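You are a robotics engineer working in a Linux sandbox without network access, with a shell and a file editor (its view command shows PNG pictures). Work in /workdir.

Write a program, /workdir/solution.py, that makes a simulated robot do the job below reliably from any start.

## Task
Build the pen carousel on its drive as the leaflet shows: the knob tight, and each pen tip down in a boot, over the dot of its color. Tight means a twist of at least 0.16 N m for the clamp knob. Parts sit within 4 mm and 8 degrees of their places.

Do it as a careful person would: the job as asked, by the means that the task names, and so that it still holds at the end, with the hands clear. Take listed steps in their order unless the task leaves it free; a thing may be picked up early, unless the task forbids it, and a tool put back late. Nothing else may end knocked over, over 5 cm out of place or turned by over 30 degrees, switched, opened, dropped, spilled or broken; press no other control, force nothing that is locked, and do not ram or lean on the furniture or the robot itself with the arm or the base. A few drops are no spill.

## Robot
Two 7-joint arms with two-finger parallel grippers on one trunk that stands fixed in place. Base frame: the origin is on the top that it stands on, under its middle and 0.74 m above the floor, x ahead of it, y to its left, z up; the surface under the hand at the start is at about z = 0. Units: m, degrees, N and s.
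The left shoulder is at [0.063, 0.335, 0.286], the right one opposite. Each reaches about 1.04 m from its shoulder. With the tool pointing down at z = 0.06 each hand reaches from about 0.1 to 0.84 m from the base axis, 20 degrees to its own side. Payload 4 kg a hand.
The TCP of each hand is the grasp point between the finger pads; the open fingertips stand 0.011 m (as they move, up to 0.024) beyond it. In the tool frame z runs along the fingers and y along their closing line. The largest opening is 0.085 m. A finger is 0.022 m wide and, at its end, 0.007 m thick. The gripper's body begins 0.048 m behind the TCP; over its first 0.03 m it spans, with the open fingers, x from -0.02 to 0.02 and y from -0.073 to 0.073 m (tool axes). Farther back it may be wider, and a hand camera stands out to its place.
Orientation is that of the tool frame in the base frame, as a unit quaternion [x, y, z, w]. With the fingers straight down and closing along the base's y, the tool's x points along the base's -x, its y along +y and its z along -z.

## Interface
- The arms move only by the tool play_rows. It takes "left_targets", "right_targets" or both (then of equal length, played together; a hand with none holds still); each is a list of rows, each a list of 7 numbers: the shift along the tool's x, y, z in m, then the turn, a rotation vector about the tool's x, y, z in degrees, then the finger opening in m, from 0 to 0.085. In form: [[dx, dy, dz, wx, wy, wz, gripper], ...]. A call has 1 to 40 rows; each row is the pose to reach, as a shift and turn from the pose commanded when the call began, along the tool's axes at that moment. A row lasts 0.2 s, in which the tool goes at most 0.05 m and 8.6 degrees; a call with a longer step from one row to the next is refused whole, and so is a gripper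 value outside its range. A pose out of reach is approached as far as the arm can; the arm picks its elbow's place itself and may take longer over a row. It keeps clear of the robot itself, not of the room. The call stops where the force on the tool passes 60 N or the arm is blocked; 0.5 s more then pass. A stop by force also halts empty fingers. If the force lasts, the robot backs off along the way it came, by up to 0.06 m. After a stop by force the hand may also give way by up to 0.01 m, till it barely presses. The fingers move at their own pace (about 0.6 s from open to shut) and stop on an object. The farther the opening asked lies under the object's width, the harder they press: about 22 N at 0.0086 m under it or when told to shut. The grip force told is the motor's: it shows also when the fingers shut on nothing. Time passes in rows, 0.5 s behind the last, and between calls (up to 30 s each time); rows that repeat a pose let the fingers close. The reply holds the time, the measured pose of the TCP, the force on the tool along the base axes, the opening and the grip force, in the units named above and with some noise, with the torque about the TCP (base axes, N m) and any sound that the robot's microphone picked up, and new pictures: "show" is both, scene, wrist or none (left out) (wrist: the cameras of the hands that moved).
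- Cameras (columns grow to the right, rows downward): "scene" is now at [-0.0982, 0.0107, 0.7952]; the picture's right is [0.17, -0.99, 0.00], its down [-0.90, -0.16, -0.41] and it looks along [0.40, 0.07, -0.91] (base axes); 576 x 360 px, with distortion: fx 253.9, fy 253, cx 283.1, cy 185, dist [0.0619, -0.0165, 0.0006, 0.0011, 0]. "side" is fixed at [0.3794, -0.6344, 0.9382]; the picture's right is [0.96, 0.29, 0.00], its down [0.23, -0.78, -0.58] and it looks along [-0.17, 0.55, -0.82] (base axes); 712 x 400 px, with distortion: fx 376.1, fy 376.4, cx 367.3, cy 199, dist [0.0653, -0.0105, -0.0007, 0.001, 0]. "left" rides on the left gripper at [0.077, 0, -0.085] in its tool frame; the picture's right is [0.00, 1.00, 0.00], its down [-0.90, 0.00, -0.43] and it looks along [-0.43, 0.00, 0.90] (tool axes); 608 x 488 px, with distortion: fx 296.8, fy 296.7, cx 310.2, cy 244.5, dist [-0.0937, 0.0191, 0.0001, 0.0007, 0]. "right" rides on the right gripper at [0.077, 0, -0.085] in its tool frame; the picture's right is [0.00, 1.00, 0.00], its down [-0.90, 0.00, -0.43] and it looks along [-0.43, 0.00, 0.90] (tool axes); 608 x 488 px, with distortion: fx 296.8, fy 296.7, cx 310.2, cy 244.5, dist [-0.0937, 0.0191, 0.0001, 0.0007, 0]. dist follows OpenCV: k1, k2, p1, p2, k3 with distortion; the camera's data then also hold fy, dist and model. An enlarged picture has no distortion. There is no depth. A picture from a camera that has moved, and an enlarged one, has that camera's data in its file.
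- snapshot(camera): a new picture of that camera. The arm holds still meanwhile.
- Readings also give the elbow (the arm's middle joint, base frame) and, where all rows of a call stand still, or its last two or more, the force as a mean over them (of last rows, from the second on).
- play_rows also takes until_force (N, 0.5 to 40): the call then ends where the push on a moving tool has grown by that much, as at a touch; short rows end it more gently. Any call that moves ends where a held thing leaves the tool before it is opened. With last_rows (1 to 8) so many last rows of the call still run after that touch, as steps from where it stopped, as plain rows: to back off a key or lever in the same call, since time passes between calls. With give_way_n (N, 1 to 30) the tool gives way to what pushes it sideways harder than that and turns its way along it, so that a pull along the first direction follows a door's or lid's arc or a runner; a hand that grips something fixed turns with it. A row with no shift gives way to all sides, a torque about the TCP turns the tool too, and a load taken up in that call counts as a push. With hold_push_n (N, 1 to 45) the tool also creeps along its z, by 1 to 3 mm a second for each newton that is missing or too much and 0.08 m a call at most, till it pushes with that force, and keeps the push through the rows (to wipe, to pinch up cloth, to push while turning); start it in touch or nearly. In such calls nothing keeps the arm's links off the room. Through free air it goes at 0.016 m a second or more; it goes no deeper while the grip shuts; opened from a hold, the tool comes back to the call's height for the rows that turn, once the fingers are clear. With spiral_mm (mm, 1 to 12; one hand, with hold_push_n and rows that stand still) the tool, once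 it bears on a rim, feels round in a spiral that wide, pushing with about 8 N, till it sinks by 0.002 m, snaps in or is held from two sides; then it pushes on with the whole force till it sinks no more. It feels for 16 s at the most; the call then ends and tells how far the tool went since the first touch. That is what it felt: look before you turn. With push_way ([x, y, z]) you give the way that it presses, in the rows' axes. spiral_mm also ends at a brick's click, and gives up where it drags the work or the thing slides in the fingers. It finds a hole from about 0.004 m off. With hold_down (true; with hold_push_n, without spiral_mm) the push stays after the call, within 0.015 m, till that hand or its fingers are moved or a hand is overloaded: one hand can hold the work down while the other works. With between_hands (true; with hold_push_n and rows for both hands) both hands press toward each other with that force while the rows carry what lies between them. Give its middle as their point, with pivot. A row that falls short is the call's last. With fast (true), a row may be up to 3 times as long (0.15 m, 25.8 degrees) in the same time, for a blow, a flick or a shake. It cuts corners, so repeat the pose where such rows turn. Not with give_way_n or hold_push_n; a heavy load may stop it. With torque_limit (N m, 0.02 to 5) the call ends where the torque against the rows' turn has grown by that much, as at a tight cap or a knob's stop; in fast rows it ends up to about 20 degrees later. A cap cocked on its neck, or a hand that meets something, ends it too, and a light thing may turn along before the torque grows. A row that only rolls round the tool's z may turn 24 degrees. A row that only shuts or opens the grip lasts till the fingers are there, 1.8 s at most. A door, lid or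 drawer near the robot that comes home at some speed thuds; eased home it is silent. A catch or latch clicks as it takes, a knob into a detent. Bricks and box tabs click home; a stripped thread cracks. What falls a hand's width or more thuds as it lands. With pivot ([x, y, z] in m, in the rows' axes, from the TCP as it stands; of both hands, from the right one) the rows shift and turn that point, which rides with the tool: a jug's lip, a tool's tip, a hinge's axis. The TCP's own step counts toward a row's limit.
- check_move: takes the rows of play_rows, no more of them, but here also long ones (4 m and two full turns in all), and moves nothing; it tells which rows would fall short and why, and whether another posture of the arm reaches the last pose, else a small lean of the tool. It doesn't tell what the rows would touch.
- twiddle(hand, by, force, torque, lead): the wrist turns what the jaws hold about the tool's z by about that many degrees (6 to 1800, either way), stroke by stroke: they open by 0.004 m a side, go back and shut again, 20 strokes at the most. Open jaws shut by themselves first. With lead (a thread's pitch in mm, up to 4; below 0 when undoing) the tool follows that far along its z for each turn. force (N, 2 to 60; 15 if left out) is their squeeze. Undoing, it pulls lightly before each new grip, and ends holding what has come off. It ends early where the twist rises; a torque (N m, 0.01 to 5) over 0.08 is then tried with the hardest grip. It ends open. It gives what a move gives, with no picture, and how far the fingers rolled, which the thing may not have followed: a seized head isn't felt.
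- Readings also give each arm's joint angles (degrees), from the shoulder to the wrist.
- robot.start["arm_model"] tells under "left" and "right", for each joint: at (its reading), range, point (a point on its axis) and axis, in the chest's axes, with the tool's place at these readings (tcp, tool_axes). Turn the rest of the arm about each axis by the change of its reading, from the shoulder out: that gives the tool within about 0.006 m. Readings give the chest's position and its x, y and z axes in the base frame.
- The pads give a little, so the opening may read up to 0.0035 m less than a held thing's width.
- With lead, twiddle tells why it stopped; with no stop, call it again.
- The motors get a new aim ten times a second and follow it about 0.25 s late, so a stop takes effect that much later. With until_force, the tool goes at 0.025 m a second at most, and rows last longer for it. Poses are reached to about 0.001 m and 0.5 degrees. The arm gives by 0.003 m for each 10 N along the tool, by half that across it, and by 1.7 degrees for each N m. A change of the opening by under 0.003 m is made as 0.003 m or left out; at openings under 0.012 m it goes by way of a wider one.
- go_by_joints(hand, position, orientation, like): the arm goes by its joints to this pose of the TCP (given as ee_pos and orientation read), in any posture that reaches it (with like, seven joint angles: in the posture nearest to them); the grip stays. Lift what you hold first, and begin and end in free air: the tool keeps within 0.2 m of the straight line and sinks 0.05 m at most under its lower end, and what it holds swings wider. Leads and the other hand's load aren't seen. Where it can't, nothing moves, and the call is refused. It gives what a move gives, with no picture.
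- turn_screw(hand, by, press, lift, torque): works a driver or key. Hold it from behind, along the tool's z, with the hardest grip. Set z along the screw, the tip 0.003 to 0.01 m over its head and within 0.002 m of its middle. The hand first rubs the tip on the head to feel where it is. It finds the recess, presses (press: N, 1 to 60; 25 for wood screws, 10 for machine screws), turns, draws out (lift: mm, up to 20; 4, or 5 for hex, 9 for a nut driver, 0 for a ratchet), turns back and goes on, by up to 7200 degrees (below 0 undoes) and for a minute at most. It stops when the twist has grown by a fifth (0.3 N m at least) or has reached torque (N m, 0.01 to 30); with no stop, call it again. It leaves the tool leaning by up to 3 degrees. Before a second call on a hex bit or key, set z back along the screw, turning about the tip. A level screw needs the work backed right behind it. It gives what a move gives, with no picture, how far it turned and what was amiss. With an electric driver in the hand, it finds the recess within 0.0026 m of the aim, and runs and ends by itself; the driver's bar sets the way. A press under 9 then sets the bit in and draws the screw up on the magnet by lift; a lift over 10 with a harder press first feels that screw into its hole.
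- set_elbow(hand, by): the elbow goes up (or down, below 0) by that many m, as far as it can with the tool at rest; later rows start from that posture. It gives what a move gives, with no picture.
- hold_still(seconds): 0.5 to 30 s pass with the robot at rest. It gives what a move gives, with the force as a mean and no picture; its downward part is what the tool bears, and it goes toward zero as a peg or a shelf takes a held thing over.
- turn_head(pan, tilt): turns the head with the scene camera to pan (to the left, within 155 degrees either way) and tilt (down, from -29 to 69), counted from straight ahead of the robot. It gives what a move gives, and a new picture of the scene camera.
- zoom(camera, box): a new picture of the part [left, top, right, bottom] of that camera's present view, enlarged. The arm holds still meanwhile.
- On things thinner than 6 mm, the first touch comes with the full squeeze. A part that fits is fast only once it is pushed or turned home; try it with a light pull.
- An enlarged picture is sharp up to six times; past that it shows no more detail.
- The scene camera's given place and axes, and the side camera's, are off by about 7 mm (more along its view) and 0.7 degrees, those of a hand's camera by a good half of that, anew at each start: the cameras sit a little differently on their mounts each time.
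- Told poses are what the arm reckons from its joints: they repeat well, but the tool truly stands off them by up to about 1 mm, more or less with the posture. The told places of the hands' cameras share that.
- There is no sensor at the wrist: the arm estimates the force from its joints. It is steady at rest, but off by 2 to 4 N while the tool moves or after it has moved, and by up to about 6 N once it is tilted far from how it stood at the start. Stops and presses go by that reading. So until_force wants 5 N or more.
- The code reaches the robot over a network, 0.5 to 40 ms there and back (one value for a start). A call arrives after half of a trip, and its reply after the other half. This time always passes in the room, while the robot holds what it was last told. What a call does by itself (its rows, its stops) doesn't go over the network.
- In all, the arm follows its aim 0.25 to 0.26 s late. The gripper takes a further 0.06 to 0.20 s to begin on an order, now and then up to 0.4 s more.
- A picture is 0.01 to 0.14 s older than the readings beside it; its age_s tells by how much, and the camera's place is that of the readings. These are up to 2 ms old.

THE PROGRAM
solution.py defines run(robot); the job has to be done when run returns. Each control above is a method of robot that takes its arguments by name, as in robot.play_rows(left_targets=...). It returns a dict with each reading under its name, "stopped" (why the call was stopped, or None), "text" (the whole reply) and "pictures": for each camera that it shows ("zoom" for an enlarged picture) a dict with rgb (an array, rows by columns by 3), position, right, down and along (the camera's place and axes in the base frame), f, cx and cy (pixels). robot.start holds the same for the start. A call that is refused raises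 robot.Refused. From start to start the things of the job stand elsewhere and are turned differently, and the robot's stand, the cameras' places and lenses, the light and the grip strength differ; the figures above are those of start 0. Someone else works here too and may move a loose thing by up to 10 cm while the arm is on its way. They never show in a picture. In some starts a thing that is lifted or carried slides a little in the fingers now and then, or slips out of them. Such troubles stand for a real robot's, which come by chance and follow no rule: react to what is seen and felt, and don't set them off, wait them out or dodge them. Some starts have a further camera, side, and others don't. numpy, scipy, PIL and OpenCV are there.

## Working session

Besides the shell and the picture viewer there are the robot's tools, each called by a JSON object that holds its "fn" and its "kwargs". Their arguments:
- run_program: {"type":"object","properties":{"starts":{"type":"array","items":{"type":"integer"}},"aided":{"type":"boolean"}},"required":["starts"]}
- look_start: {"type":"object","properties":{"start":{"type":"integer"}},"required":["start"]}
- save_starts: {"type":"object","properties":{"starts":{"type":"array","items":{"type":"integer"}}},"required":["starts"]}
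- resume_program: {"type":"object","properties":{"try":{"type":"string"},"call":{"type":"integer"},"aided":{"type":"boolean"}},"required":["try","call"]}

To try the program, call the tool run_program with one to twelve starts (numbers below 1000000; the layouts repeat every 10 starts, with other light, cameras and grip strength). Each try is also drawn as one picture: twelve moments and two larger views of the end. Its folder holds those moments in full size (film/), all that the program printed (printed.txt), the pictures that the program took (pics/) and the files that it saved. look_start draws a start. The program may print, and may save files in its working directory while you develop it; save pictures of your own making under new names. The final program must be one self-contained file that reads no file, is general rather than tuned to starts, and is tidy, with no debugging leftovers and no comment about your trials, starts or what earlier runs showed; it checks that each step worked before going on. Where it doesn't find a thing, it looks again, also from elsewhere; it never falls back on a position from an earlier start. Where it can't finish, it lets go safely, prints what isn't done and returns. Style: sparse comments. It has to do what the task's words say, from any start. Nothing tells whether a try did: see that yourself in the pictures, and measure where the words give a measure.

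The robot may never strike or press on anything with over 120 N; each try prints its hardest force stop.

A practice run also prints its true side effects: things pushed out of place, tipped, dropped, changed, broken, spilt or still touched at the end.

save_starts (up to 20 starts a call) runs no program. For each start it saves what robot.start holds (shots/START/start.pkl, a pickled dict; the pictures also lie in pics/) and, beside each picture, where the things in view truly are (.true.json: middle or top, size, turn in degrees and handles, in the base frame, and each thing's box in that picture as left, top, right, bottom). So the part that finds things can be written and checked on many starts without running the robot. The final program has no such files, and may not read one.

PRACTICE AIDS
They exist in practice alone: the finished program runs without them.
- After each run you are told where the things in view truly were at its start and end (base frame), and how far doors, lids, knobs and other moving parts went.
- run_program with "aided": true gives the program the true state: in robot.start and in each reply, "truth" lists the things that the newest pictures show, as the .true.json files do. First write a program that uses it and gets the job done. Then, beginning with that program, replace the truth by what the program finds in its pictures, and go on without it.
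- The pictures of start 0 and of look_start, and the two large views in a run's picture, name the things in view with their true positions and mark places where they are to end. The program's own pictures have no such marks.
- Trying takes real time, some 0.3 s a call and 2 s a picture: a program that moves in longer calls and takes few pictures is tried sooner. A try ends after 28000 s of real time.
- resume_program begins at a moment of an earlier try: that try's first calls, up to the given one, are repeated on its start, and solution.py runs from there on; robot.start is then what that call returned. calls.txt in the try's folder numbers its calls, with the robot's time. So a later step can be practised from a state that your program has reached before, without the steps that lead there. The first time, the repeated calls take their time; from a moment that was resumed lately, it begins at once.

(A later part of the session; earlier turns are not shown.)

```bash
cd /workdir && cat src/g_plan.py
```

```text
Seat = namedtuple("Seat", "kind dot")
Plan = namedtuple("Plan", "cost arm part p axes q width opening stroke sweep", defaults=[None, None])
# A part's width where it is held, the fingertips' height on it, its seat's height, and from how high it may fall in.
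Fit = namedtuple("Fit", "width hold seat fall")
FITS = {"wheel": Fit(0.028, 0.011, 0.029, 0.003), "boot": Fit(0.016, 0.011, 0.0335, 0.0022),
        "sleeve": Fit(0.025, 0.006, 0.053, 0.025), "guide": Fit(0.028, 0.009, 0.07, 0.003),
        "knob": Fit(0.0292, 0.013, 0.0965, 0.003), "pen": Fit(0.012, 0.044, 0.042, 0.014)}
# Lean toward the cap, the fingertips' distance from the nib, greatest sideways lean and drawback for a lying pen.
PEN_HOLDS = [(57, 0.0405, 16, 0), (45, 0.0435, 16, 0.1), (35, 0.047, 16, 0.4), (20, 0.048, 16, 0.2),
             (0, 0.0485, 24, 0.2), (-20, 0.052, 24, 0.6), (-35, 0.055, 16, 0.8), (0, 0.058, 24, 0.8),
             (25, COLLAR, 0, 0.1), (0, COLLAR, 24, 0), (-25, COLLAR, 0, 0.1),
             (35, 0.015, 16, 0.8), (20, 0.0175, 24, 0.6), (0, 0.021, 24, 0.1), (-20, 0.0215, 8, 0.1),
             (-40, 0.024, 8, 0.2), (-57, 0.028, 16, 0.3), (20, 0.011, 24, 1), (0, 0.011, 24, 0.8),
             (0, 0, 24, 5), (0, -0.003, 0, 6), (0, 0.062, 24, 5)]
# Lean toward the top, and drawback, for any other part that lies on its side.
TOPPLED_HOLDS = [(45, 0), (35, 0.2), (55, 0.2), (20, 2), (0, 2), (-30, 2.2)]
BACK_OFF, CARRY, HOVER, NIB_WIDTH = 0.085, 0.07, 0.125, 0.0055


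def tip_height(tilt, roll=0, opening=0.0):
    """The middle of the fingertips over the ground, with their lowest corner just clear of it."""
    return 0.0015 + np.sin(np.radians(np.abs([tilt, roll]))) @ [0.011, opening / 2 + 0.005]


def standing_holds(part):
    fit, inverted = FITS[part.kind], part.axes[2, 2] < 0
    stand = part.flipped() if inverted else part
    leans = [(-45, 0), (45, 0)] if inverted else [(tilt, 0) for tilt in range(-45, 46, 15)]
    for tilt, aside in leans + [(0, aside) for aside in (-0.008, -0.005, 0.005, 0.008)]:
        tip = stand.along(max(part.height / 2 if inverted and tilt else fit.hold, tip_height(tilt)))
        drawback = abs(tilt) / 25 + (200 * aside) ** 2 + 2.5 * (inverted and not tilt)
        for axes in stand.axes @ tool_axes(np.arange(0, 360, 15), tilt):
            yield tip + aside * axes[:, 0], axes, fit.width, drawback


def lying_holds(part):
    fit, way = FITS[part.kind], bearing(part.axes[:, 2])
    lowest = max(np.vstack(part.solids())[:, 2].min(), 0)
    toppled = [(lean, 0.62 * part.height, 16 * (lean == 0), drawback) for lean, drawback in TOPPLED_HOLDS]
    for lean, distance, most_roll, drawback in PEN_HOLDS if part.kind == "pen" else toppled:
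        on_axis = part.along(distance)
        width = 2 * part.radius if distance == COLLAR else fit.width if distance > 0 else NIB_WIDTH
        ground = max(lowest, on_axis[2] - part.radius - 0.003)
        tip = at_height(on_axis, ground + max(tip_height(lean), part.radius - 0.007))
        centre = at_height(on_axis, min(on_axis[2], part.middle[2]))
        for turn, tilt in ((180, -lean), (0, lean)):
            yield tip, tool_axes(way + turn, tilt), width, drawback + 0.2 * (not turn)
            for roll in range(-most_roll, most_roll + 1, 8):
                depth = min(centre[2] - ground - tip_height(lean, roll, width), 0.0025)
                yield (centre + depth * tool_axes(way + turn, 0, roll)[:, 2], tool_axes(way + turn, tilt, roll), width,
                       drawback + 1 + abs(roll) / 12 + abs(lean) / 60)
    by_the_ends = tool_axes(way + np.array([[-90], [90]]), np.arange(-45, 46, 15)).reshape(-1, 3, 3)
    for axes in by_the_ends if part.kind != "pen" else []:
        for depth, aside in itertools.product((0.003, -0.002), (0, -0.005, 0.005)):
            tip = part.middle + depth * axes[:, 2] + aside * axes[:, 0]
            yield tip, axes, part.height, 3 + abs(axes[2, 0]) + 60 * (abs(aside) - depth)


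def holds(part):
    """Ways to take a resting part: the middle of the fingertips, tool axes, width and drawback."""
    return list(standing_holds(part) if abs(part.axes[2, 2]) > 0.77 else lying_holds(part))


def strokes(pen, way, length):
    """Ways to push a lying pen with the shut fingers, or to roll it under them: TCP, tool axes, stroke and drawback."""
    rear = pen.middle - way * ((pen.middle - np.vstack(pen.solids())) @ way).max()
    leans = [(tilt, 0) for tilt in range(-45, 46, 15)] + [(0, roll) for roll in (-35, -20, 20, 35)]
    for spin, (tilt, roll) in itertools.product(range(0, 360, 90), leans):
        axes = tool_axes(bearing(way) + spin, tilt, roll)
        for rise, aside in itertools.product((0.0005, 0.005), (0, -0.004, 0.004, -0.009, 0.009)):
            p = at_height(rear, tip_height(tilt, roll) + rise) + aside * np.cross(UP, way) - fingertip(0) * axes[:, 2]
            balls = posed(hand_balls(0), p, axes)
            low = balls[balls[:, 2] < 0.014]
            lead = ((low[:, :3] - rear) @ way + low[:, 3]).max()
            drawback = abs(tilt) / 45 + abs(roll) / 25 + 100 * rise + (150 * aside) ** 2
            yield p - (lead + 0.003) * way, axes, (length + 0.003) * way, drawback
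        rolls = tilt == roll == spin % 180 == 0 and abs(way @ pen.axes[:, 2]) < 0.5 and length < 0.017
        for aside in (0, -0.003, 0.003) if rolls else []:
            p = pen.middle + (pen.radius + fingertip(0)) * UP + aside * axes[:, 1] + (0.0085 - length) * way
            yield p, axes, 2 * length * way, 0.7 + 100 * abs(aside)


class Planner(Lookout):
    """Chooses arms, grips and postures."""

    def __init__(self, robot):
        super().__init__(robot)
        self.laid = Counter()

    def carrier(self):
        """The wheel or guide that went onto the spindle last."""
        return next((part for part in self.room.parts[::-1] if part.fitted and part.large), None)

    def seated(self, seat, spin=0.0, rise=0.0):
        carrier = self.carrier()
        centre = carrier.p if carrier else self.drive[:3]
        if seat.dot is not None:
            play = wrap(bearing(carrier.axes[:, 0]) - self.flats, 45)
            centre = centre + 0.042 * heading(self.drive[3] + play + 45 * seat.dot)
        return Part(seat.kind, at_height(centre, FITS[seat.kind].seat + rise), rot("z", self.flats + spin), seat.dot)

    def rate(self, arm, p, axes, opening, rise, skip=()):
        """The cost of working at each of these poses, and the postures backed off from it, at it and risen."""
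        back = p - BACK_OFF * axes[..., 2]
        path = np.stack([back, p, p + rise * UP, (back + p + 0.035 * UP) / 2], 1)
        balls = posed(hand_balls(opening), path[:, [0, 1, 3]], axes[:, None])
        gap = self.room.gaps(balls, skip).min((1, 2))
        lowest = (balls[:, 1, :, 2] - balls[:, 1, :, 3] * np.where(balls[:, 1, :, 3] > 0.01, 1.2, 0.7)).min(1)
        cost, q = np.full(len(p), np.inf), np.zeros((len(p), 3, 7))
        free = np.flatnonzero((gap > 0.001) & (lowest > 0))
        if len(free):
            q[free], merit = arm.posture(path[free, :3], axes[free, None])
            cramped = 2.5 * np.maximum(1 - gap[free] / 0.008, 0) ** 2 + 0.3 * np.maximum(1 - gap[free] / 0.02, 0)
            # The arm keeps clear of the robot as if its fingers were wide open.
            spread = posed(hand_balls(0.085)[:-7], path[free][:, [1, 3]], axes[free, None])
            cramped += 5 * ramp(self.room.robot_gaps(spread).min((1, 2)), 0.009, 0)
            across = 4 * np.maximum(-arm.side * p[free, 1] - 0.12, 0)
            cost[free] = np.where(merit > 0, cramped + across + 1.5 * (1 - merit) ** 2, np.inf)
        for failed in arm.failed:
            same = (np.linalg.norm(p - failed.p, axis=1) < 0.006) & (axes[..., 2] @ failed.axes[:, 2] > 0.98)
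            cost += 1.5 * same + 0.5 * (np.abs(q[:, 1] - failed.q[1]).max(1) < 25)
        return cost, q

    def grips(self, part, arms, skip):
        """Plans to take a part, the cheapest first."""
        options, plans = holds(part), []
        for width in {option[2] for option in options}:
            tips, axes, _, drawback = map(np.array, zip(*(option for option in options if option[2] == width)))
            p = tips - fingertip(width) * axes[..., 2]
            for arm in arms:
                for room, risk in ((0.012, 0), (0.007, 0.25), (0.004, 0.7)):
                    cost, q = self.rate(arm, p, axes, width + room, CARRY, skip)
                    cost += drawback + risk + np.abs(q[:, 0] - arm.q).max(1) / 200 + 0.2 * (arm is not self.busy)
                    plans += [Plan(cost[i], arm, part, p[i], axes[i], q[i], width, width + room)
                              for i in np.flatnonzero(np.isfinite(cost))]
        return sorted(plans, key=lambda plan: plan.cost)

    def placing(self, arm, load, seat, width, q_now, skip=()):
        """The cheapest plan to seat a part that lies like load in the tool frame, or None."""
        targets = [self.seated(seat, spin, min(FITS[seat.kind].fall / 4, 0.003))
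                   for spin in np.arange(0, 360, 90 if load.large else 15)]
        axes = np.array([target.axes @ load.axes.T for target in targets])
        if axes[0, 2, 2] > -0.5 or abs(axes[0, 2, 1]) > 0.3:
            return None
        p = targets[0].p - axes @ load.p
        cost, q = self.rate(arm, p, axes, width + 0.005, HOVER - targets[0].p[2], skip)
        cost += np.abs(q[:, 2] - q_now).max(1) / 200
        i = cost.argmin()
        plan = Plan(cost[i], arm, targets[i], p[i], axes[i], q[i], width, width + 0.005)
        return plan if np.isfinite(plan.cost) else None

    def plan_grip(self, part, seat, arms, detour):
        """The best grip, counting the way into the seat or else a detour by the mat; None if there is none."""
        best = None
        for plan in self.grips(part, arms, [part]):
            if best and plan.cost > best.cost - 0.2:
                break
            load = part.within(plan.p, plan.axes)
            onward = seat and self.placing(plan.arm, load, seat, plan.width, plan.q[2], [part])
            cost = plan.cost + (onward.cost if onward else detour * bool(seat))
            if not best or cost < best.cost:
                best = plan._replace(cost=cost)
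        return best

    def plan_stroke(self, pen, moved, way, length, arms):
        """The best stroke on a pen, once it has been moved like that; it may brush other pens aside."""
        p, axes, stroke, drawback = map(np.array, zip(*strokes(moved, way, length)))
        plans = []
        for arm in arms:
            cost, q = self.rate(arm, p, axes, 0, CARRY, [pen])
            cost += self.rate(arm, p + stroke, axes, 0, 0, self.loose_pens())[0] / 2
            cost += drawback + np.abs(q[:, 0] - arm.q).max(1) / 200
            i = cost.argmin()
            if np.isfinite(cost[i]):
                plans.append(Plan(cost[i], arm, pen, p[i], axes[i], q[i], length, 0, stroke[i]))
        return min(plans, key=lambda plan: plan.cost, default=None)

    def way_out(self, part):
        """The level shift that draws a part out from under the rack."""
        rack, points = self.room.rack, np.vstack(part.solids())
        if not rack or part.middle[2] > RACK_TOP or outside(rack, points).min() > 0:
            return np.zeros(3)
        centre, way = at_height(rack, 0), heading(rack[2] + 90)
        way = way * np.sign((part.middle - centre) @ way)
        return way * min(RACK_HALF[1] + 0.004 - ((points - centre) @ way).min(), 0.05)

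    def plan_draw(self, pen, out, arms):
        """A plan to sweep the end of a pen square to the rack's edge, shut the fingers on it and draw it out."""
        edge = at_height(pen.middle + (RACK_HALF[1] - (pen.middle - at_height(self.room.rack, 0)) @ out) * out, 0)
        points, slant = np.vstack(pen.solids()) - edge, pen.axes[:, 2] @ out
        way = np.cross(UP, out)
        way *= math.copysign(1, way @ pen.axes[:, 2]) * (1 if slant < -0.1 else -1)
        # The pen turns like a trailer that is pushed backward.
        needed = 0.01 + 0.03 * math.acosh(1 / np.clip(abs(slant), 0.25, 1))
        pulls, plans = np.outer([0.04, 0.025, 0.012], out), []
        for arm, lean, turn, gap in itertools.product(arms, range(-16, 17, 8), (0, 180), (0.0025, 0.006)):
            axes, gap = tool_axes(np.full(3, bearing(out) + turn), -lean if turn else lean), gap - 0.0007 * min(lean, 0)
            shown = points[points @ out > gap + 0.0015] @ way
            if not len(shown):
                continue
            opening = np.ptp(shown) + 0.014
            sweep = max(needed - opening / 2, 0) * way
            tip = edge + (shown.min() + shown.max()) / 2 * way + (gap + 0.011) * out + (tip_height(lean) - 0.0005) * UP
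            p, shut = (tip - fingertip(width) * axes[0, :, 2] for width in (opening, 0.02))
            cost, q = self.rate(arm, p[None], axes[:1], opening, CARRY, [pen])
            cost += self.rate(arm, (p + sweep)[None], axes[:1], opening, 0, self.loose_pens())[0] / 4
            cost = cost + self.rate(arm, shut + sweep + pulls, axes, 0.02, CARRY, self.loose_pens())[0] / 2
            cost += 7 + abs(lean) / 6 + turn / 300 + 600 * gap - 50 * pulls @ out
            if np.isfinite(cost.min()):
                plans.append(Plan(cost.min(), arm, pen, p, axes[0], q[0], 0, opening, pulls[cost.argmin()], sweep))
        return min(plans, key=lambda plan: plan.cost, default=None)

    def plan_nudge(self, pen, arms):
        """The first of the fewest strokes that make a lying pen easier to grip; None if there is no need or no way."""
        def hardship(part):
            return min([plan.cost for plan in self.grips(part, self.arms, [pen])] + [20])

        def blocked(part):
            balls = part.balls()
            return (self.room.gaps(balls, pens) < least).any() or self.room.gaps(balls, [pen]).min() < -0.003

        if pen.kind != "pen" or abs(pen.axes[2, 2]) > 0.4 or (now := hardship(pen)) < 4:
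            return None
        pens, ways = self.loose_pens(), heading(bearing(pen.axes[:, 2]) + np.array([90, -90, 180]))
        least = np.minimum(self.room.gaps(pen.balls(), pens), 0) - 0.001
        depth, lengths = (2, (5, 10, 15, 25)) if now < 20 else (5, (4, 6.5, 9, 11.5, 15, 20, 25, 30))
        front, seen = [(pen, None, 1)], [pen.p]
        for _ in range(depth):
            reached = []
            for (start, first, spent), way in itertools.product(front, ways):
                for length in np.array(lengths) / 1000:
                    moved = start.moved(length * way, np.eye(3))
                    if blocked(moved):
                        break
                    new = all(apart(moved.p, p) > 0.002 for p in seen)
                    if new and (plan := self.plan_stroke(pen, start, way, length, arms)):
                        seen.append(moved.p)
                        reached.append((moved, first or plan, spent + plan.cost / 4 + 20 * length))
            cost, first = min(((hardship(moved) + spent, first) for moved, first, spent in reached),
                              key=lambda pair: pair[0], default=(now, None))
            if cost < now:
                return first._replace(cost=cost)
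            front = reached[::1 + len(reached) // 20]
        out = self.way_out(pen)
        return self.plan_draw(pen, unit(out), arms) if now > 7 and out.any() else None

    def plan_for(self, part, seat, arms):
        detour, nudge = 4 + 3 * self.laid[seat], self.plan_nudge(part, arms)
        if nudge:
            return nudge._replace(cost=nudge.cost + detour * bool(seat))
        return self.plan_grip(part, seat, arms, detour)

    def free_spots(self, arm):
        """Spots of the mat that lie well apart, the roomiest and handiest first."""
        spots = patch(np.array([0.33, 0, 0.02]), 0.48, 0.03).reshape(-1, 3)
        spots = spots[np.abs(spots[:, 0] - 0.33) < 0.2]
        room = self.room.gaps(np.column_stack([spots, np.full(len(spots), 0.05)])) + 0.05
        stretch = np.abs(np.linalg.norm(spots - arm.shoulder, axis=1) - 0.48)
        effort = np.linalg.norm(spots - arm.p, axis=1) / 2 + stretch - 8 * room
        chosen = []
        for i in np.argsort(effort):
            if room[i] > 0.03 and all(apart(spots[i], other) > 0.08 for other in chosen):
                chosen.append(spots[i])
        return chosen

    def laying(self, arm, load, seat, width):
        """A plan to put the load on a free spot of the mat, so that it can be taken well from there; or None."""
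        tilts = np.arange(-60, 61)
        rise = (tool_axes(0, tilts) @ load.axes[:, 2])[:, 2]
        stands = load.kind != "pen" and rise.max() > 0.99
        tilt = tilts[rise.argmax() if stands else (np.abs(rise) + np.abs(tilts) / 300).argmin()]
        frames, hand = tool_axes(np.arange(0, 360, 30), tilt), hand_balls(width + 0.008)
        height = max(0.0007 - (np.vstack(load.solids()) @ frames[0, 2]).min(),
                     (1.25 * hand[:, 3] - hand[:, :3] @ frames[0, 2]).max())
        best, enough = None, 3.0
        for spot in self.free_spots(arm):
            p = (spot - frames @ load.middle) * [1, 1, 0] + height * UP
            cost, q = self.rate(arm, p, frames, width + 0.008, CARRY)
            cost += np.abs(q[:, 2] - arm.q).max(1) / 200
            for i in np.argsort(cost)[:np.isfinite(cost).sum()]:
                laid = load.moved(p[i], frames[i])
                again = self.plan_grip(laid, seat, self.arms, 12)
                total = cost[i] + (again.cost if again else 15)
                if not best or total < best.cost:
                    best = Plan(total, arm, laid, p[i], frames[i], q[i], width, width + 0.008)
                enough += 0.1
                if best.cost < enough:
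                    return best
        return best
```

```bash
cd /workdir && cat src/h_job.py
```

```text
# The pens of the leaflet's last two steps, as their dots' colours relative to the mat.
PEN_STEPS = [
    {"orange": (2.9, 0.93, 0.14), "purple": (0.8, 0.21, 1.66), "blue": (0.11, 0.5, 2.0), "green": (0.17, 1.16, 0.4)},
    {"yellow": (3.3, 2.6, 0.48), "brown": (0.74, 0.3, 0.14), "red": (2.1, 0.24, 0.22), "black": (0.17, 0.2, 0.24)}]
KNOB_DOWN, KNOB_TORQUE, TIGHT = 0.09, 0.3, 0.2


class Builder(Planner):
    def __init__(self, robot):
        super().__init__(robot)
        self.steps = [[Seat("wheel", None)], [Seat("boot", dot) for dot in range(8)]]
        self.steps += [[Seat(kind, None)] for kind in ("sleeve", "guide", "knob")]
        self.names, self.lost, self.tight = {}, [], False

    def add_pen_steps(self):
        names = [name for step in PEN_STEPS for name in step]
        colours = [colour for step in PEN_STEPS for colour in step.values()]
        dots = linear_sum_assignment([mismatch(colour, self.busy.palette.dots) for colour in colours])[1]
        pens = [Seat("pen", int(dot)) for dot in dots]
        self.names = {seat: name + " pen" for seat, name in zip(pens, names)}
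        self.steps += [pens[:4], pens[4:]]

    def name(self, thing):
        return self.names.get((thing.kind, thing.dot), thing.kind)

    def empty(self, seats):
        filled = [(part.kind, part.dot) for part in self.room.parts if part.fitted]
        return [seat for seat in seats if seat not in filled]

    def matching(self, seat):
        return [part for part in self.loose()
                if part.kind == seat.kind and (part.kind != "pen" or part.dot == seat.dot)]

    def sits(self, part, seat):
        seated = self.seated(seat)
        off = part.along(part.height) - seated.along(part.height)
        return math.hypot(*off[:2]) < 0.003 and abs(off[2]) < 0.003 and part.axes[2, 2] > 0.992

    def lose(self, part):
        self.room.parts.remove(part)
        self.lost.append(part)

    def miss(self, seat):
        self.lost.append(Part(seat.kind, self.drive[:3], np.eye(3), seat.dot))

    def choose(self, seats):
        """A plan, and its seat if any: for what has fallen onto the drive, the handiest part, or one in its way."""
        seats = seats[:1] if seats[0].kind == "boot" else seats
        pairs = [(part, seat) for seat in seats for part in self.matching(seat)]
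        strays = [part for part in self.loose() if apart(part.middle, self.drive) < 0.07]
        if strays:
            pairs = [(part, dict(pairs).get(part) if len(strays) == 1 else None) for part in strays]
        if not pairs:
            self.miss(seats[0])
            raise Trouble("the %s isn't in sight" % self.name(seats[0]))
        plans = []
        for part, seat in sorted(pairs, key=lambda pair: -pair[0].p[1] * self.busy.side):
            plan = self.plan_for(part, seat, self.arms)
            plans += [(plan, seat)] if plan else []
            if plan and plan.cost < 2.5:
                break
        if not plans:
            return self.plan_room(pairs[0][0], seats[0].kind if strays else None), None
        plan, seat = min(plans, key=lambda pair: pair[0].cost)
        for other in self.loose() if plan.cost > 7.5 else []:
            easier = 0 < apart(other.middle, plan.part.middle) < 0.03 and self.plan_for(other, None, self.arms)
            if easier and easier.cost < plan.cost - 4.5:
                return easier, None
        return plan, seat

    def plan_room(self, stuck, kind):
        """A plan to take away a neighbour of a part, loose or of that kind."""
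        for part in sorted(self.room.parts, key=lambda part: apart(part.middle, stuck.middle)):
            if 0 < apart(part.middle, stuck.middle) < 0.07 and (not part.fitted or part.kind == kind):
                plan = self.plan_for(part, None, self.arms)
                if plan:
                    return plan
        self.lose(stuck)
        self.dead_ends += 1
        raise Trouble("the fingers have no room at the " + self.name(stuck))

    def come_near(self, plan):
        """Goes to where the grip begins; gives the view from there, after one from above if that one is flat."""
        arm, middle, views = plan.arm, plan.part.middle, []
        back, radius = -BACK_OFF * plan.axes[:, 2], 0.07 if plan.part.large else 0.05
        self.use(arm)
        if unit(plan.p + back + plan.axes @ LENS - middle)[2] < 0.7:
            frames = tool_axes(bearing(plan.axes[:, 0]) + np.arange(-90, 91, 30), -15)
            views += [arm.look(middle, radius)] if arm.go_to(middle - 0.14 * frames[..., 2], frames) else []
        arm.reach(plan, back, plan.q[0])
        return views + [arm.look(middle, radius)]

    def approach(self, plan, seat):
        """Goes near the part and looks at it; gives the plan for the part as it lies now."""
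        part = plan.part
        for attempt in range(5):
            arm, views = plan.arm, self.come_near(plan)
            if not self.track(views, part) and (plan.sweep is None or part is not self.hunted):
                self.lose(part)
                raise Trouble("the %s isn't where it was" % self.name(part))
            if part.kind == "pen" and not part.fitted:
                part.unlike = unlike_dots([self.sight(views[0], part)], part)
                if trade_dots(self.loose_pens()):
                    raise Trouble("a pen has another colour than it seemed")
            for other in self.loose():
                if other is not part and apart(other.middle, part.middle) < 0.04:
                    self.track(views, other)
            plan = self.plan_for(part, seat, [arm]) or self.plan_for(part, seat, [arm.other])
            if not plan:
                break
            if plan.arm is arm and np.abs(plan.q[0] - arm.q).max() < 12:
                return plan
            if plan.arm is arm and attempt > 1:
                arm.reach(plan, -BACK_OFF * plan.axes[:, 2], plan.q[0])
                return plan
        raise Trouble("there is no good grip on the " + self.name(part))

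    def descend(self, plan):
        """Goes to a plan's pose from straight above it."""
        arm = plan.arm
        arm.move(plan.p + 0.035 * UP, plan.axes, opening=plan.opening)
        if arm.stopped or arm.lower(plan.p) > 0.0025 or apart(arm.p, plan.p) > 0.003:
            arm.shun(plan)
            raise Trouble("the fingers didn't get down to the " + self.name(plan.part))

    def nudge(self, plan):
        arm, pen, before = plan.arm, plan.part, plan.part.middle
        print("nudge", pen.dot, arm.name, "cost %.1f" % plan.cost, pen.middle, plan.width, plan.stroke, plan.p, round(math.degrees(math.asin(plan.axes[2, 0]))))  # DEV
        arm.grip(0)
        self.descend(plan)
        rolling = np.linalg.norm(plan.stroke) > 1.9 * plan.width
        start = plan.p - 0.002 * rolling * UP
        arm.move(start)
        arm.move(start + plan.stroke, step=0.003, until_force=15)
        pen.p += (0.8 if rolling else 1) * plan.width * unit(plan.stroke)
        arm.move(arm.aim[0] + 0.035 * UP, step=0.012)
        arm.move(plan.p - BACK_OFF * plan.axes[:, 2], opening=0.03)
        if not self.track([arm.look(pen.middle, 0.05)], pen):
            self.lose(pen)
        elif apart(pen.middle, before) < 0.002:
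            arm.shun(plan)

    def draw_out(self, plan):
        arm, pen = plan.arm, plan.part
        print("draw", pen.dot, arm.name, "cost %.1f" % plan.cost, pen.middle, round(bearing(pen.axes[:, 2])), round(plan.opening * 1000), round(1000 * plan.sweep[1]), plan.p, round(math.degrees(math.asin(plan.axes[2, 0]))))  # DEV
        self.descend(plan)
        arm.move(plan.p + plan.sweep, step=0.003, until_force=15)
        swept = arm.aim[0]
        # The fingertips reach farther as they shut.
        for opening in np.linspace(plan.opening, 0, 4)[1:]:
            arm.move(swept - (fingertip(max(opening, 0.01)) - fingertip(plan.opening)) * plan.axes[:, 2])
            arm.grip(opening)
        caught = arm.width > 0.001
        print("   caught", arm.width, arm.squeeze, arm.stopped)  # DEV
        arm.move(arm.aim[0] + plan.stroke, step=0.005, until_force=15)
        arm.grip(arm.width + 0.012)
        arm.move(at_height(arm.p, 0.12), step=0.015)
        pen.p += caught * plan.stroke
        self.lose(pen)
        if not caught:
            self.dead_ends += 1
            raise Trouble("the %s doesn't come out from under the rack" % self.name(pen))

    def take(self, plan):
        arm, part = plan.arm, plan.part
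        print("take", part.kind, part.dot, arm.name, "cost %.1f" % plan.cost, part.middle, plan.width, plan.opening, round(math.degrees(math.asin(plan.axes[2, 0]))))  # DEV
        self.descend(plan)
        arm.grip(max(plan.width - 0.008, 0))
        if arm.stopped or arm.squeeze < 2 or not arm.opening + 0.0015 < arm.width < plan.width + 0.006:
            arm.shun(plan)
            raise Trouble("the fingers didn't get the " + self.name(part))
        self.room.parts.remove(part)
        arm.load = part.within(arm.p, arm.axes)
        arm.load.fitted = False
        if abs(arm.load.axes[1, 2]) < 0.5:
            arm.load.p[1] -= arm.load.along(FITS[part.kind].hold)[1]
        out = self.way_out(part)
        for shift, step in [(out + 0.002 * UP, 0.008)] * bool(out.any()) + [(out + CARRY * UP, 0.015)]:
            arm.move(plan.p + shift, step=step)
            arm.check_load()

    def look_at_load(self, arm):
        """Corrects how the load sits in the fingers; False if it has slid too far to tell."""
        part = arm.load.moved(arm.p, arm.axes)
        if part.kind == "boot":
            part.shape = part.shape * [1, 1, 1, 0.88, 1, 0.88]
        view = arm.look(part.middle, 0.06 if part.large else 0.035)
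        sights, closing = [(view, view.cover())], arm.axes[:, 1]
        if part.kind == "pen":
            found = fit_held_pen(sights, part, closing)
            steady = found.support > 0.5
        else:
            across, spin = np.cross(closing, unit(part.middle - view.place)), [part.axes[:, 2]] * part.large
            found = fit_part(sights, part, [closing, across], spin)
            tipped = fit_part(sights, found, [closing, across], [closing] + spin,
                              reaches=(0.002, 0.001, 0.0007, 0.0005))
            slid = (found.middle - part.middle) @ across
            steady = found.support > 0.3 and abs(slid) < 0.0015 and tipped.axes[:, 2] @ part.axes[:, 2] > 0.992
            found.p -= slid * across
        print("   load", part.kind, arm.axes.T @ (found.middle - part.middle) * 1000, "%.2f" % found.support, Rotation.from_matrix(part.axes @ found.axes.T).as_rotvec(degrees=True) @ arm.axes, steady)  # DEV
        if steady:
            found.shape = arm.load.shape
            arm.load = found.within(arm.p, arm.axes)
        return steady

    def look_at_carrier(self, arm):
        """Corrects the pose of the wheel or guide, which have some play on the spindle."""
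        carrier = self.carrier()
        if carrier:
            view = arm.look(carrier.middle, 0.065)
            centred = Part(carrier.kind, at_height(self.drive, carrier.p[2]), carrier.axes)
            found = fit_part([self.sight(view, carrier)], centred, view.across(carrier.middle), [UP],
                             reaches=(0.0025, 0.001, 0.0007))
            play = wrap(bearing(found.axes[:, 0]) - self.flats, 45)
            print("   carrier", (found.p - centred.p) * 1000, "%.1f %.2f" % (play, found.support))  # DEV
            if found.support > 0.5 and apart(found.p, self.drive) < 0.0025 and abs(play) < 4:
                carrier.p, carrier.axes = at_height(found.p, carrier.p[2]), found.axes

    def deliver(self, arm, seat, width):
        """Puts the load into its seat; False if it doesn't go in as it is held."""
        plan, misses = self.placing(arm, arm.load, seat, width, arm.q), 0
        for attempt in range(5):
            if not plan or misses > 1:
                break
            if attempt == 0 or np.abs(plan.q[2] - arm.q).max() > 12:
                arm.reach(plan, (HOVER - plan.part.p[2]) * UP, plan.q[2])
            if not self.look_at_load(arm):
                break
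            self.look_at_carrier(arm)
            plan = self.placing(arm, arm.load, seat, width, arm.q)
            if not plan or np.abs(plan.q[2] - arm.q).max() > 12:
                continue
            above = plan.p + (HOVER - plan.part.p[2]) * UP
            arm.move(above, plan.axes)
            arm.check_load()
            rise = plan.part.p[2] - FITS[seat.kind].seat
            fall = rise + arm.lower(plan.p)
            if seat.kind in ("boot", "knob") and FITS[seat.kind].fall <= fall < 0.01 and arm.squeeze > 2:
                print("   feel", "%.1f" % (fall * 1000), (arm.p - plan.p) * 1000)  # DEV
                fall = rise + arm.feel_in(plan.p)
            print("   seat", seat, "fall %.1f" % (fall * 1000), "cost %.1f" % plan.cost, (arm.p - plan.p) * 1000)  # DEV
            if arm.squeeze < 2:
                raise Trouble("the %s slipped out" % self.name(seat))
            if fall < FITS[seat.kind].fall:
                self.release(plan)
                self.confirm(arm, plan.part)
                return True
            misses += 1
            arm.move(above, step=0.015)
            arm.check_load()
        return False

    def release(self, plan):
        arm = plan.arm
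        arm.grip(plan.opening)
        arm.load = None
        self.room.parts.append(plan.part)
        arm.move(arm.aim[0] + 0.035 * UP, step=0.015)
        arm.move(plan.p - BACK_OFF * plan.axes[:, 2])

    def confirm(self, arm, part):
        """Counts a part that was just let go as fitted, if it shows in its seat."""
        part.p[2] = FITS[part.kind].seat
        view = arm.look(part.middle, 0.07 if part.large else 0.035)
        found = fit_part([self.sight(view, part)], part, view.across(part.middle), [UP] * part.large,
                         reaches=(0.003, 0.0015, 0.0007))
        print("   confirm", part.kind, (found.middle - part.middle) * 1000, round(found.support, 2))  # DEV
        if found.support < 0.55 or np.linalg.norm(found.middle - part.middle) > 0.002:
            self.lose(part)
            raise Trouble("the %s doesn't seem to sit right" % self.name(part))
        part.p, part.axes, part.fitted = at_height(found.p, part.p[2]), found.axes, True

    def review(self, kind):
        """Looks at the carousel from all sides; False if a part of that kind doesn't sit in its own seat."""
        views, good = self.circle(at_height(self.drive, 0.05)), True
        parts = [part for part in self.room.parts if part.kind == kind and part.fitted]
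        for part in parts:
            sights = [self.sight(view, part) for view in views]
            found, part.unlike = fit_part(sights, part, np.eye(3)), unlike_dots(sights, part)
            print("   review", kind, part.dot, (found.middle - self.seated(Seat(kind, part.dot)).middle) * 1000, round(found.support, 2))  # DEV
            upside_down = kind == "pen" and wrong_way(sights, found)
            print("   nib %.2f" % pointedness(sights, found)) if kind == "pen" else 0  # DEV
            if found.support < 0.5 or upside_down or not self.sits(found, Seat(kind, part.dot)):
                self.lose(part)
                good = False
        return good and not (kind == "pen" and trade_dots(parts))

    def set_down(self, arm, seat):
        plan = self.laying(arm, arm.load, seat, arm.width)
        if not plan:
            raise Trouble("there is no free spot for the " + self.name(arm.load))
        print("lay", plan.part.middle, "cost %.1f" % plan.cost)  # DEV
        arm.reach(plan, CARRY * UP, plan.q[2])
        arm.lower(plan.p)
        self.release(plan)
        self.laid[seat] += 1
        plan.part.p[2] -= np.vstack(plan.part.solids())[:, 2].min()

    def tighten(self):
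        """Screws the knob down, with the arm whose elbow has room to swing."""
        arm, knob = self.arms[1], next(part for part in self.room.parts if part.kind == "knob")
        self.use(arm)
        p = knob.along(0.011 + fingertip(0.03))
        arm.grip(0.042)
        if not arm.go_to(p + 0.04 * UP, tool_axes(bearing(p - arm.shoulder) + np.array([30, 60]))):
            raise Trouble("the knob is out of reach")
        if arm.lower(p) > 0.002:
            raise Trouble("the fingers met something at the knob")
        stops = 0
        for _ in range(8):
            stops += arm.twist(KNOB_TORQUE) > TIGHT
            if stops == 2:
                break
        arm.move(arm.p + 0.05 * UP, opening=0.042)
        knob.p[2] = KNOB_DOWN
        found = fit_part([self.sight(view, knob) for view in self.circle(at_height(self.drive, 0.08))], knob, np.eye(3))
        print("   knob", found.p, round(found.support, 2), stops)  # DEV
        self.tight = stops == 2 and found.support > 0.45 and abs(found.p[2] - KNOB_DOWN) < 0.002
        if not self.tight:
            knob.p[2] = (KNOB_DOWN + FITS["knob"].seat) / 2
            raise Trouble("the knob isn't down and tight")

    def free_hand(self):
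        """After a setback: lifts the hand clear, and puts down what it still holds."""
        arm = self.busy
        if arm.load is None or arm.squeeze < 2 or arm.width < 0.001:
            if arm.load is not None:
                self.lost.append(arm.load.moved(arm.p, arm.axes))
            arm.load = None
            if arm.squeeze > 1 or arm.opening < 0.012:
                arm.grip(arm.width + 0.006)
        if arm.p[2] < 0.15:
            arm.move(at_height(arm.p, 0.16), step=0.02)
        if arm.load is not None:
            arm.check_load()
            self.set_down(arm, None)

    def advance(self, step):
        """One try to get on with a step; True once it is done and checked."""
        while self.lost:
            self.find(self.lost[0])
            del self.lost[0]
        for seat in self.empty(step):
            for part in self.matching(seat):
                if self.sits(part, seat):
                    part.fitted, part.dot = True, seat.dot
        if self.empty(step):
            plan, seat = self.choose(self.empty(step))
            plan = self.approach(plan, seat)
            if plan.stroke is None:
                self.take(plan)
                if not (seat and self.deliver(plan.arm, seat, plan.width)):
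                    self.set_down(plan.arm, seat)
            elif plan.sweep is None:
                self.nudge(plan)
            else:
                self.draw_out(plan)
            return False
        if step[0].kind == "knob":
            self.tighten()
        return len(step) == 1 or self.review(step[0].kind)

    def carry_out(self, step):
        trouble = None
        for _ in range(14 + 6 * len(step)):
            if trouble and self.dead_ends > 7:
                break
            try:
                if trouble:
                    self.free_hand()
                trouble = None
                if self.advance(step):
                    return
            except Exception as setback:
                print("TROUBLE", setback if isinstance(setback, Trouble) else __import__("traceback").format_exc()[-600:].replace(";", ","))  # DEV
                trouble = setback
        raise trouble or Trouble("the %s doesn't go in" % step[0].kind)

    def build(self):
        for arm in self.arms:
            self.park(arm)
        self.survey()
        self.add_pen_steps()
        for step in self.steps:
            for i, seat in enumerate(step):
                if len(self.matching(seat)) <= i * (seat.kind == "boot"):
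                    self.miss(seat)
        for step in self.steps[:-1] + [self.steps[-2] + self.steps[-1]]:
            self.carry_out(step)

    def withdraw(self):
        """Puts down what is still held, and takes the hand away."""
        for _ in range(3):
            with contextlib.suppress(Trouble):
                self.free_hand()
                self.park(self.busy)
                return
        arm = self.busy
        if arm.load is not None:
            arm.lower(at_height(arm.p, 0.02))
            arm.grip(arm.width + 0.01)
            arm.move(arm.p + 0.12 * UP)

    def undone(self):
        """What is still to do, in words."""
        left = ["fit the " + self.name(seat) for step in self.steps for seat in self.empty(step)]
        left += ["tighten the knob"] * (not self.tight) + ["fit the pens"] * (not self.names)
        return ", ".join(task + " (%d times)" % count * (count > 1) for task, count in Counter(left).items())


def run(robot):
    job = Builder(robot)
    try:
        job.build()
        print("Done: the carousel is built and the knob is tight.")
    except Exception as trouble:
        print("Not done (%s). Left to do: %s." % (trouble, job.undone() or "a last check"))
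    job.withdraw()
```

```bash
cd /workdir && ./mk.sh t16.py && echo ok && cat src/f_survey.py
```

```text
ok


RACK_TOP, RACK_HALF, WOOD = 0.034, (0.0897, 0.0422), np.array([0.66, -0.75, 0, 0])


def find_rack(views):
    """The wooden rack as a block, or None."""
    points = GRID + RACK_TOP * UP
    shown = sum(view.at(np.ones(view.size[::-1], np.float32), points) for view in views)
    wood = (sum(view.at(view.maps.wood, points) for view in views) / np.maximum(shown, 1)).astype(np.float32)
    offsets, best = patch(0, 0.12, CELL), (0.5, None)
    for yaw in range(0, 180, 5):
        beyond = outside(block((0, 0), 0, 0, RACK_HALF, yaw), offsets)
        inner, outer = beyond <= 0, (beyond > 0.004) & (beyond < 0.02)
        score = cv2.filter2D(wood, -1, (inner / inner.sum() - 2 * outer / outer.sum()).astype(np.float32))
        if score.max() > best[0]:
            best = score.max(), (points[np.unravel_index(score.argmax(), score.shape)], rot("z", yaw))
    if best[1] is None:
        return None
    centre, frame = best[1]
    corners = np.array([[1, 1, 0], [-1, 1, 0], [-1, -1, 0], [1, -1, 0], [1, 1, 0]]) * [*RACK_HALF, 0] @ frame.T + centre
    border = np.vstack([np.linspace(a, b, 42)[1:-1] for a, b in zip(corners, corners[1:])])
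    ways = np.repeat(unit(np.diff(corners, axis=0)), 40, 0)
    view = min(views, key=lambda v: np.abs(v.pixel(border) - v.size / 2).max() + 1000 * apart(v.place, centre))
    p, axes, _ = fit_edges([(view, view.cover())], lambda _, p, axes: (p + border @ axes.T, ways @ axes.T),
                           np.eye(3)[:2], [UP], centre, (0.006, 0.004, 0.002))
    return block(p + axes @ centre, RACK_TOP, 0, RACK_HALF, bearing((axes @ frame)[:, 0]))


def tabs(centre, way, reach):
    """The low tabs, with their screws, that hold a fixture down."""
    places = [at_height(centre, 0) + side * reach * heading(way) for side in (-1, 1)]
    return [b for p in places for b in (block(p, 0.003, 0, (0.011, 0.011), way), block(p, 0.006, 0.0045))]


def hull(prism):
    return np.vstack([rim(prism, z) for z in np.linspace(0, min(prism[6], 0.3), 4)])


def trade_dots(pens):
    """Shares out these pens' dots anew where their colours clearly call for it; True if any pen got another."""
    dots = [pen.dot for pen in pens]
    cost = np.array([pen.unlike[dots] for pen in pens]) - 0.08 * np.eye(len(pens))
    print("   colour", dots, np.diag(cost).round(2) + 0.08)  # DEV
    trades = [(pens[i], dots[j]) for i, j in zip(*linear_sum_assignment(cost)) if i != j]
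    for pen, dot in trades:
        pen.dot, pen.fitted = dot, False
    return bool(trades)


class Lookout:
    """Keeps the room's account up to date from the hands' cameras."""

    def __init__(self, robot):
        self.robot, self.room = robot, Room()
        self.arms = left, right = [Arm(robot, name, self.room) for name in ("left", "right")]
        left.other, right.other = right, left
        mast_and_back = block((-0.3, 0), 0.9, 0.05, (0.3, 0))
        self.room.posts = [block(arm.shoulder, 0.33, 0.046) for arm in self.arms] + [mast_and_back]
        self.drive = self.flats = self.hunted = None
        self.busy, self.dead_ends = left, 0

    def loose(self):
        return [part for part in self.room.parts if not part.fitted]

    def loose_pens(self):
        return [part for part in self.loose() if part.kind == "pen"]

    def park(self, arm):
        place = np.array([0.36, 0.33 if arm.side > 0 else -0.45, 0.4])
        if np.linalg.norm(arm.p - place) > 0.01:
            if not arm.go_to(place, tool_axes([0])):
                raise Trouble("the %s arm can't get out of the way" % arm.name)
            arm.at_rest = arm.bulk()

    def use(self, arm):
        self.busy = arm.other
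        self.park(arm.other)
        self.busy = arm

    def sweep(self, arm, shift):
        """Pictures of the arm's half of the table."""
        self.use(arm)
        views = []
        for turn, y in enumerate((0.32, 0.08) if arm.side > 0 else (-0.42, -0.15)):
            for x, tilt in ((0.43, 0), (0.29, 0), (0.17, 10))[::1 - 2 * turn]:
                if arm.go_to([x + shift, y - shift * arm.side, 0.34], tool_axes([0], tilt)):
                    views.append(arm.zoom([124, 0, 484, 290]))
        return views

    def survey(self):
        views = []
        for arm in self.arms[::-1]:
            for shift in (0, 0.04, -0.04):
                own = self.sweep(arm, shift)
                if self.learn_drive(arm, own):
                    break
            else:
                raise Trouble("the drive's dots don't show")
            views += own
        self.map_room(views)

    def learn_drive(self, arm, views):
        """Looks at the drive from three sides; False if it doesn't show well."""
        score, rough = max((spot_drive(view) for view in views), key=lambda spot: spot[0], default=(0, None))
        rough = rough if self.drive is None else self.drive
        if score < 0.35 and self.drive is None:
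            return False
        from_drive = np.linalg.norm(GRID[..., :2] - rough[:2], axis=-1)
        self.room.to_unknown = np.maximum(self.room.to_unknown, 0.21 - from_drive)
        self.room.fixtures = [block(rough, 0.105, 0.02)]
        close = []
        for spin, z in ((-100, 0.16), (0, 0.19), (100, 0.17)):
            frames = tool_axes(bearing(rough[:3] - arm.shoulder) + spin * arm.side + np.array([-10, 10]))
            if arm.go_to(at_height(rough, z) - 0.03 * frames[..., 0], frames):
                close.append(arm.look(rough[:3], 0.1))
        return self.adjust(arm, views, close, rough)

    def adjust(self, arm, views, close, rough):
        """Sets the arm's camera mount and colours, and its offset from the arm that saw the drive first."""
        drive, mount, dots, error = calibrate(views + close, rough)
        print("cal", arm.name, drive, mount, len(dots), round(error, 2))  # DEV
        if len(dots) < 18 or error > 0.6 or len({dot[0] for dot in dots}) < 8:
            return False
        self.drive = drive if self.drive is None else self.drive
        arm.mount, arm.offset, arm.palette = mount, drive[:3] - self.drive[:3], Palette(views, dots)
        arm.p = arm.p - arm.offset
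        for view in views:
            view.place, view.palette = view.place - arm.offset, arm.palette
        return True

    def map_room(self, views):
        """Enters the fixtures, the free ground and the parts."""
        room, drive = self.room, self.drive
        round_plate = at_height(drive, 0) + 0.09 * heading(drive[3] + 45 * np.arange(8) + np.array([[-4], [0], [4]]))
        bare = np.max([view.at(view.maps.mat, round_plate) for view in views], 0).sum(0)
        self.flats = drive[3] + 45 * np.argmax(bare[:4] + bare[4:])
        room.fixtures = [block(drive, DRIVE_TOP, 0.005, (0.0735, 0.0735), self.flats),
                         block(drive, 0.09, 0, (0.006, 0.006), self.flats), block(drive, 0.102, 0.003)]
        room.fixtures += tabs(drive, self.flats + 90, 0.0895)
        room.rack = find_rack(views)
        if room.rack:
            room.fixtures += [room.rack] + tabs(room.rack, room.rack[2], 0.1005)
        found = pick_out([part for view in views for part in self.candidates(view)])
        free = sum(view.at(view.maps.mat, GRID) > 0.6 for view in views) > 0
        for prism in room.fixtures + [b for part in found if part.score > 0.72 for b in part.blocks()]:
            free |= outside(prism, GRID) < 0.02
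        free = ndimage.binary_opening(free, iterations=2)
        room.wall = max(0.5, float(np.median(np.where(free, GRID[..., 1], 0).max(1)[100:150])) - 0.02)
        free |= GRID[..., 0] < 0.12
        labels, _ = ndimage.label(~free)
        free |= np.bincount(labels.ravel())[labels] * CELL ** 2 < 0.003
        room.enter_ground(free, drive)
        self.take_stock(found)

    def sight(self, view, skip=None):
        """A view with its cover by all known things but one."""
        solids = [hull(prism) for prism in self.room.posts]
        solids += [rim(b, z) for b in self.room.fixtures for z in np.arange(b[6], min(b[6], 0.025) - 1e-6, -0.004)]
        return view, view.cover(solids + [s for part in self.room.parts if part is not skip for s in part.solids()])

    def detect(self, sight, kinds=SHAPES):
        return detect(*sight, self.room.posts + [b for b in self.room.fixtures if b[6] > 0.02], kinds)

    def candidates(self, view, kinds=SHAPES):
        sight = self.sight(view)
        parts = [refine([sight], part) for part in self.detect(sight, kinds)]
        for part in parts:
            part.score = (part.score + part.support) / 2 + 0.01 * math.log(view.focal / view.depth(part.p) / 1000)
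            if part.kind == "pen":
                part.unlike = unlike_dots([sight], part)
        return parts

    def take_stock(self, found):
        """Keeps the likeliest of these parts, as many as the kit has, and gives each pen its dot."""
        found = sorted((part for part in found if part.score > 0.55 and self.room.free_radius(part.middle) > 0.008),
                       key=lambda part: -part.score)
        for kind in TINTS:
            self.room.parts += [part for part in found if part.kind == kind][:8 if kind == "boot" else 1]
        pens = [part for part in found if part.kind == "pen"]
        cost = np.reshape([np.minimum(pen.unlike, 1.5) - 3 * pen.score for pen in pens], (-1, 8))
        for i, dot in zip(*linear_sum_assignment(cost)):
            if pens[i].unlike[dot] < 1.2:
                pens[i].dot = int(dot)
                self.room.parts.append(pens[i])

    def track(self, views, part):
        """Corrects a loose part's place from close views; False if it doesn't lie there like that."""
        def merit(fit):
            pitch = max(abs(fit.axes[2, 2]) - max(abs(part.axes[2, 2]), 0.15) - 0.03, 0)
            shift = max(apart(fit.middle, part.middle) - 0.008, 0)
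            return fit.support - 0.03 * (fit.axes[:, 2] @ part.axes[:, 2] < 0) - pitch - 5 * shift

        sights = [self.sight(view, part) for view in views]
        found = refine(sights, part)
        first = merit(found)  # DEV
        if merit(found) < 0.85:
            guesses = [part.moved(0.005 * way, np.eye(3)) for way in ROUND[::8]] + self.detect(sights[0], [part.kind])
            fits = [refine(sights, guess) for guess in guesses if apart(guess.middle, part.middle) < 0.02]
            found = max([found] + fits, key=merit)
        if part.kind == "pen":
            found = max(found, refine(sights, found.flipped()), key=merit)
        print("   track", part.kind, (found.middle - part.middle) * 1000, "%.2f" % first, round(merit(found), 2), "flipped" * bool(found.axes[:, 2] @ part.axes[:, 2] < 0), "open %.2f" % openness(sights, found) * (part.kind == "boot"))  # DEV
        upset = part.kind == "boot" and abs(found.axes[2, 2]) > 0.9 and openness(sights, found) < 0
        if upset or merit(found) < (0.48 if part is self.hunted else 0.62):
            return False
        part.p, part.axes = found.p, found.axes
        return True

    def likeness(self, view, part):
        """How far each pixel has the part's colour, where neither a known thing nor the background explains it."""
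        room, dots = self.room, tint_of(chroma(60 * view.palette.dots), view.palette.dots.mean(1))
        own, *tints = [dots[p.dot] if p.kind == "pen" else TINTS[p.kind] for p in [part] + room.parts]
        things = [(tint, other.solids()) for tint, other in zip(tints, room.parts)]
        things += [(tint, [place + DOT_RADIUS * ROUND]) for tint, place in zip(dots, dot_places(self.drive))]
        things += [(TINTS["guide"], [hull(prism) for prism in room.fixtures if prism is not room.rack])]
        things += [(tint, [hull(room.rack)]) for tint in (TINTS["knob"], WOOD) if room.rack]
        alike = [s for tint, solids in things if tint @ own > 0.6 for s in solids]
        discs = [other.solids()[0] for other in room.parts if other.large]
        known = view.cover([hull(prism) for prism in room.posts] + alike) >= np.maximum(view.cover(discs), 0)
        known = ndimage.maximum_filter(known, int(view.focal / 100) | 3)
        coloured = ndimage.binary_fill_holes((view.maps.tint @ own > 0.75) & ~known)
        ground = view.ground(np.dstack(np.meshgrid(*map(np.arange, view.size))), 0.008)
        off_mat = (room.free_radius(ground) <= 0) | (ground[..., 0] < -0.06)
        return np.where(known | (coloured & off_mat), UNSURE, coloured).astype(np.float32)

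    def spots(self, views, part):
        """Where the views show the part's shape, then unexplained patches of its colour and size; the nearest first."""
        shaped, plain = [], []
        for view in views:
            shaped += [found.middle for found in self.candidates(view, [part.kind])
                       if found.score > 0.7 and (part.kind != "pen" or found.unlike[part.dot] < 0.8)]
            coloured = (self.likeness(view, part) > 0.5).astype(np.uint8)
            patches = cv2.morphologyEx(coloured, cv2.MORPH_OPEN, np.ones((4, 4)))
            _, _, sizes, middles = cv2.connectedComponentsWithStats(patches)
            for area, spot in zip(sizes[1:, cv2.CC_STAT_AREA], view.ground(middles[1:], 0.01)):
                share = area * (view.depth(spot) / view.focal / part.radius) ** 2 / math.pi
                plain += [spot] * bool(0.25 < share < 5)
        spots = [spot for group in (shaped, plain) for spot in sorted(group, key=lambda spot: apart(spot, part.middle))
                 if self.room.free_radius(spot) > 0.004]
        return [spot for i, spot in enumerate(spots) if all(apart(spot, other) > 0.02 for other in spots[:i])]

    def overview(self, place):
        for arm in (self.busy, self.busy.other):
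            self.use(arm)
            frames = tool_axes(bearing(place - arm.shoulder) + np.arange(-135, 136, 45))
            if arm.go_to(at_height(place, 0.28), frames):
                return [arm.zoom([124, 0, 484, 290])]
        return []

    def circle(self, spot):
        """Close views of a spot from three sides, or from two if no more can be reached."""
        frames = tool_axes(np.arange(0, 360, 20)[:, None], np.array([15, 0, -20, -45])).reshape(-1, 3, 3)
        places = spot - 0.16 * frames[..., 2]
        rays = unit(places + frames @ LENS - spot)
        lines = spot + rays[:, None] * np.geomspace(0.01, 0.2, 10)[:, None]
        barred = (self.room.gaps(np.dstack([lines, 0 * lines[..., 0]])) <= 0).mean(1)
        novelty, views = np.minimum(0.4 + np.linalg.norm(rays[:, :2], axis=1), 0.9), []
        for arm in (self.busy, self.busy.other):
            self.use(arm)
            while len(views) < 3:
                new = novelty > 0.35
                if not arm.go_to(places[new], frames[new], 3 * (novelty - barred)[new]):
                    break
                views.append(arm.look(spot, 0.075))
                novelty = np.minimum(novelty, np.linalg.norm(rays - unit(views[-1].place - spot), axis=1))
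            if len(views) > 1:
                return views
        return []

    def hunt(self, part, spot):
        """Enters the part if it lies near the spot, in whatever way."""
        sights = [self.sight(view) for view in self.circle(spot)]
        print("hunt", part.kind, part.dot, spot, len(sights))  # DEV
        guesses = [part.moved(-fall * UP, np.eye(3)) for fall in np.arange(0, part.p[2], 0.008)]
        guesses = [guess for guess in guesses if apart(guess.middle, spot) < 0.06]
        guesses += [guess for sight in sights[:2] for guess in self.detect(sight, [part.kind])]
        likeness, rack = [self.likeness(view, part) for view, _ in sights], self.room.rack
        found = sights and locate(sights, likeness, part, spot, guesses, self.room.fixtures[0])
        if sights and not found and part.kind == "pen" and rack and outside(rack, spot) < 0.03:
            found = sticking_out(sights, likeness, part, rack, spot)
        if found:
            found.dot, found.fitted, self.hunted = part.dot, False, found
            self.room.parts.append(found)
        return bool(found)

    def find(self, part):
        """Looks for a missing part round its last place, on the drive, all over the mat and along the rack."""
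        place, tried, rack = part.middle, [], self.room.rack
        shift = (0.0, 0.04, -0.04)[self.dead_ends % 3]
        hideouts = [at_height(self.drive, 0.04)] * (apart(place, self.drive) < 0.15)
        hideouts += [place] * bool(rack and outside(rack, place) < 0.02 and place[2] < RACK_TOP)
        for arm in (None, self.busy, self.busy.other):
            spots = self.spots(self.sweep(arm, shift) if arm else self.overview(place), part)
            for spot in spots[:2] + hideouts + spots[2:6] * bool(arm):
                if all(apart(spot, other) > 0.025 for other in tried):
                    tried.append(spot)
                    if self.hunt(part, spot):
                        return
        edge = rim(block(rack, 0, 0, (0.04, RACK_HALF[1] + 0.005), rack[2]), 0.008)[::12] if rack else []
        if not any(self.hunt(part, spot) for spot in sorted(edge, key=lambda spot: apart(spot, place))):
            self.dead_ends += 1
```

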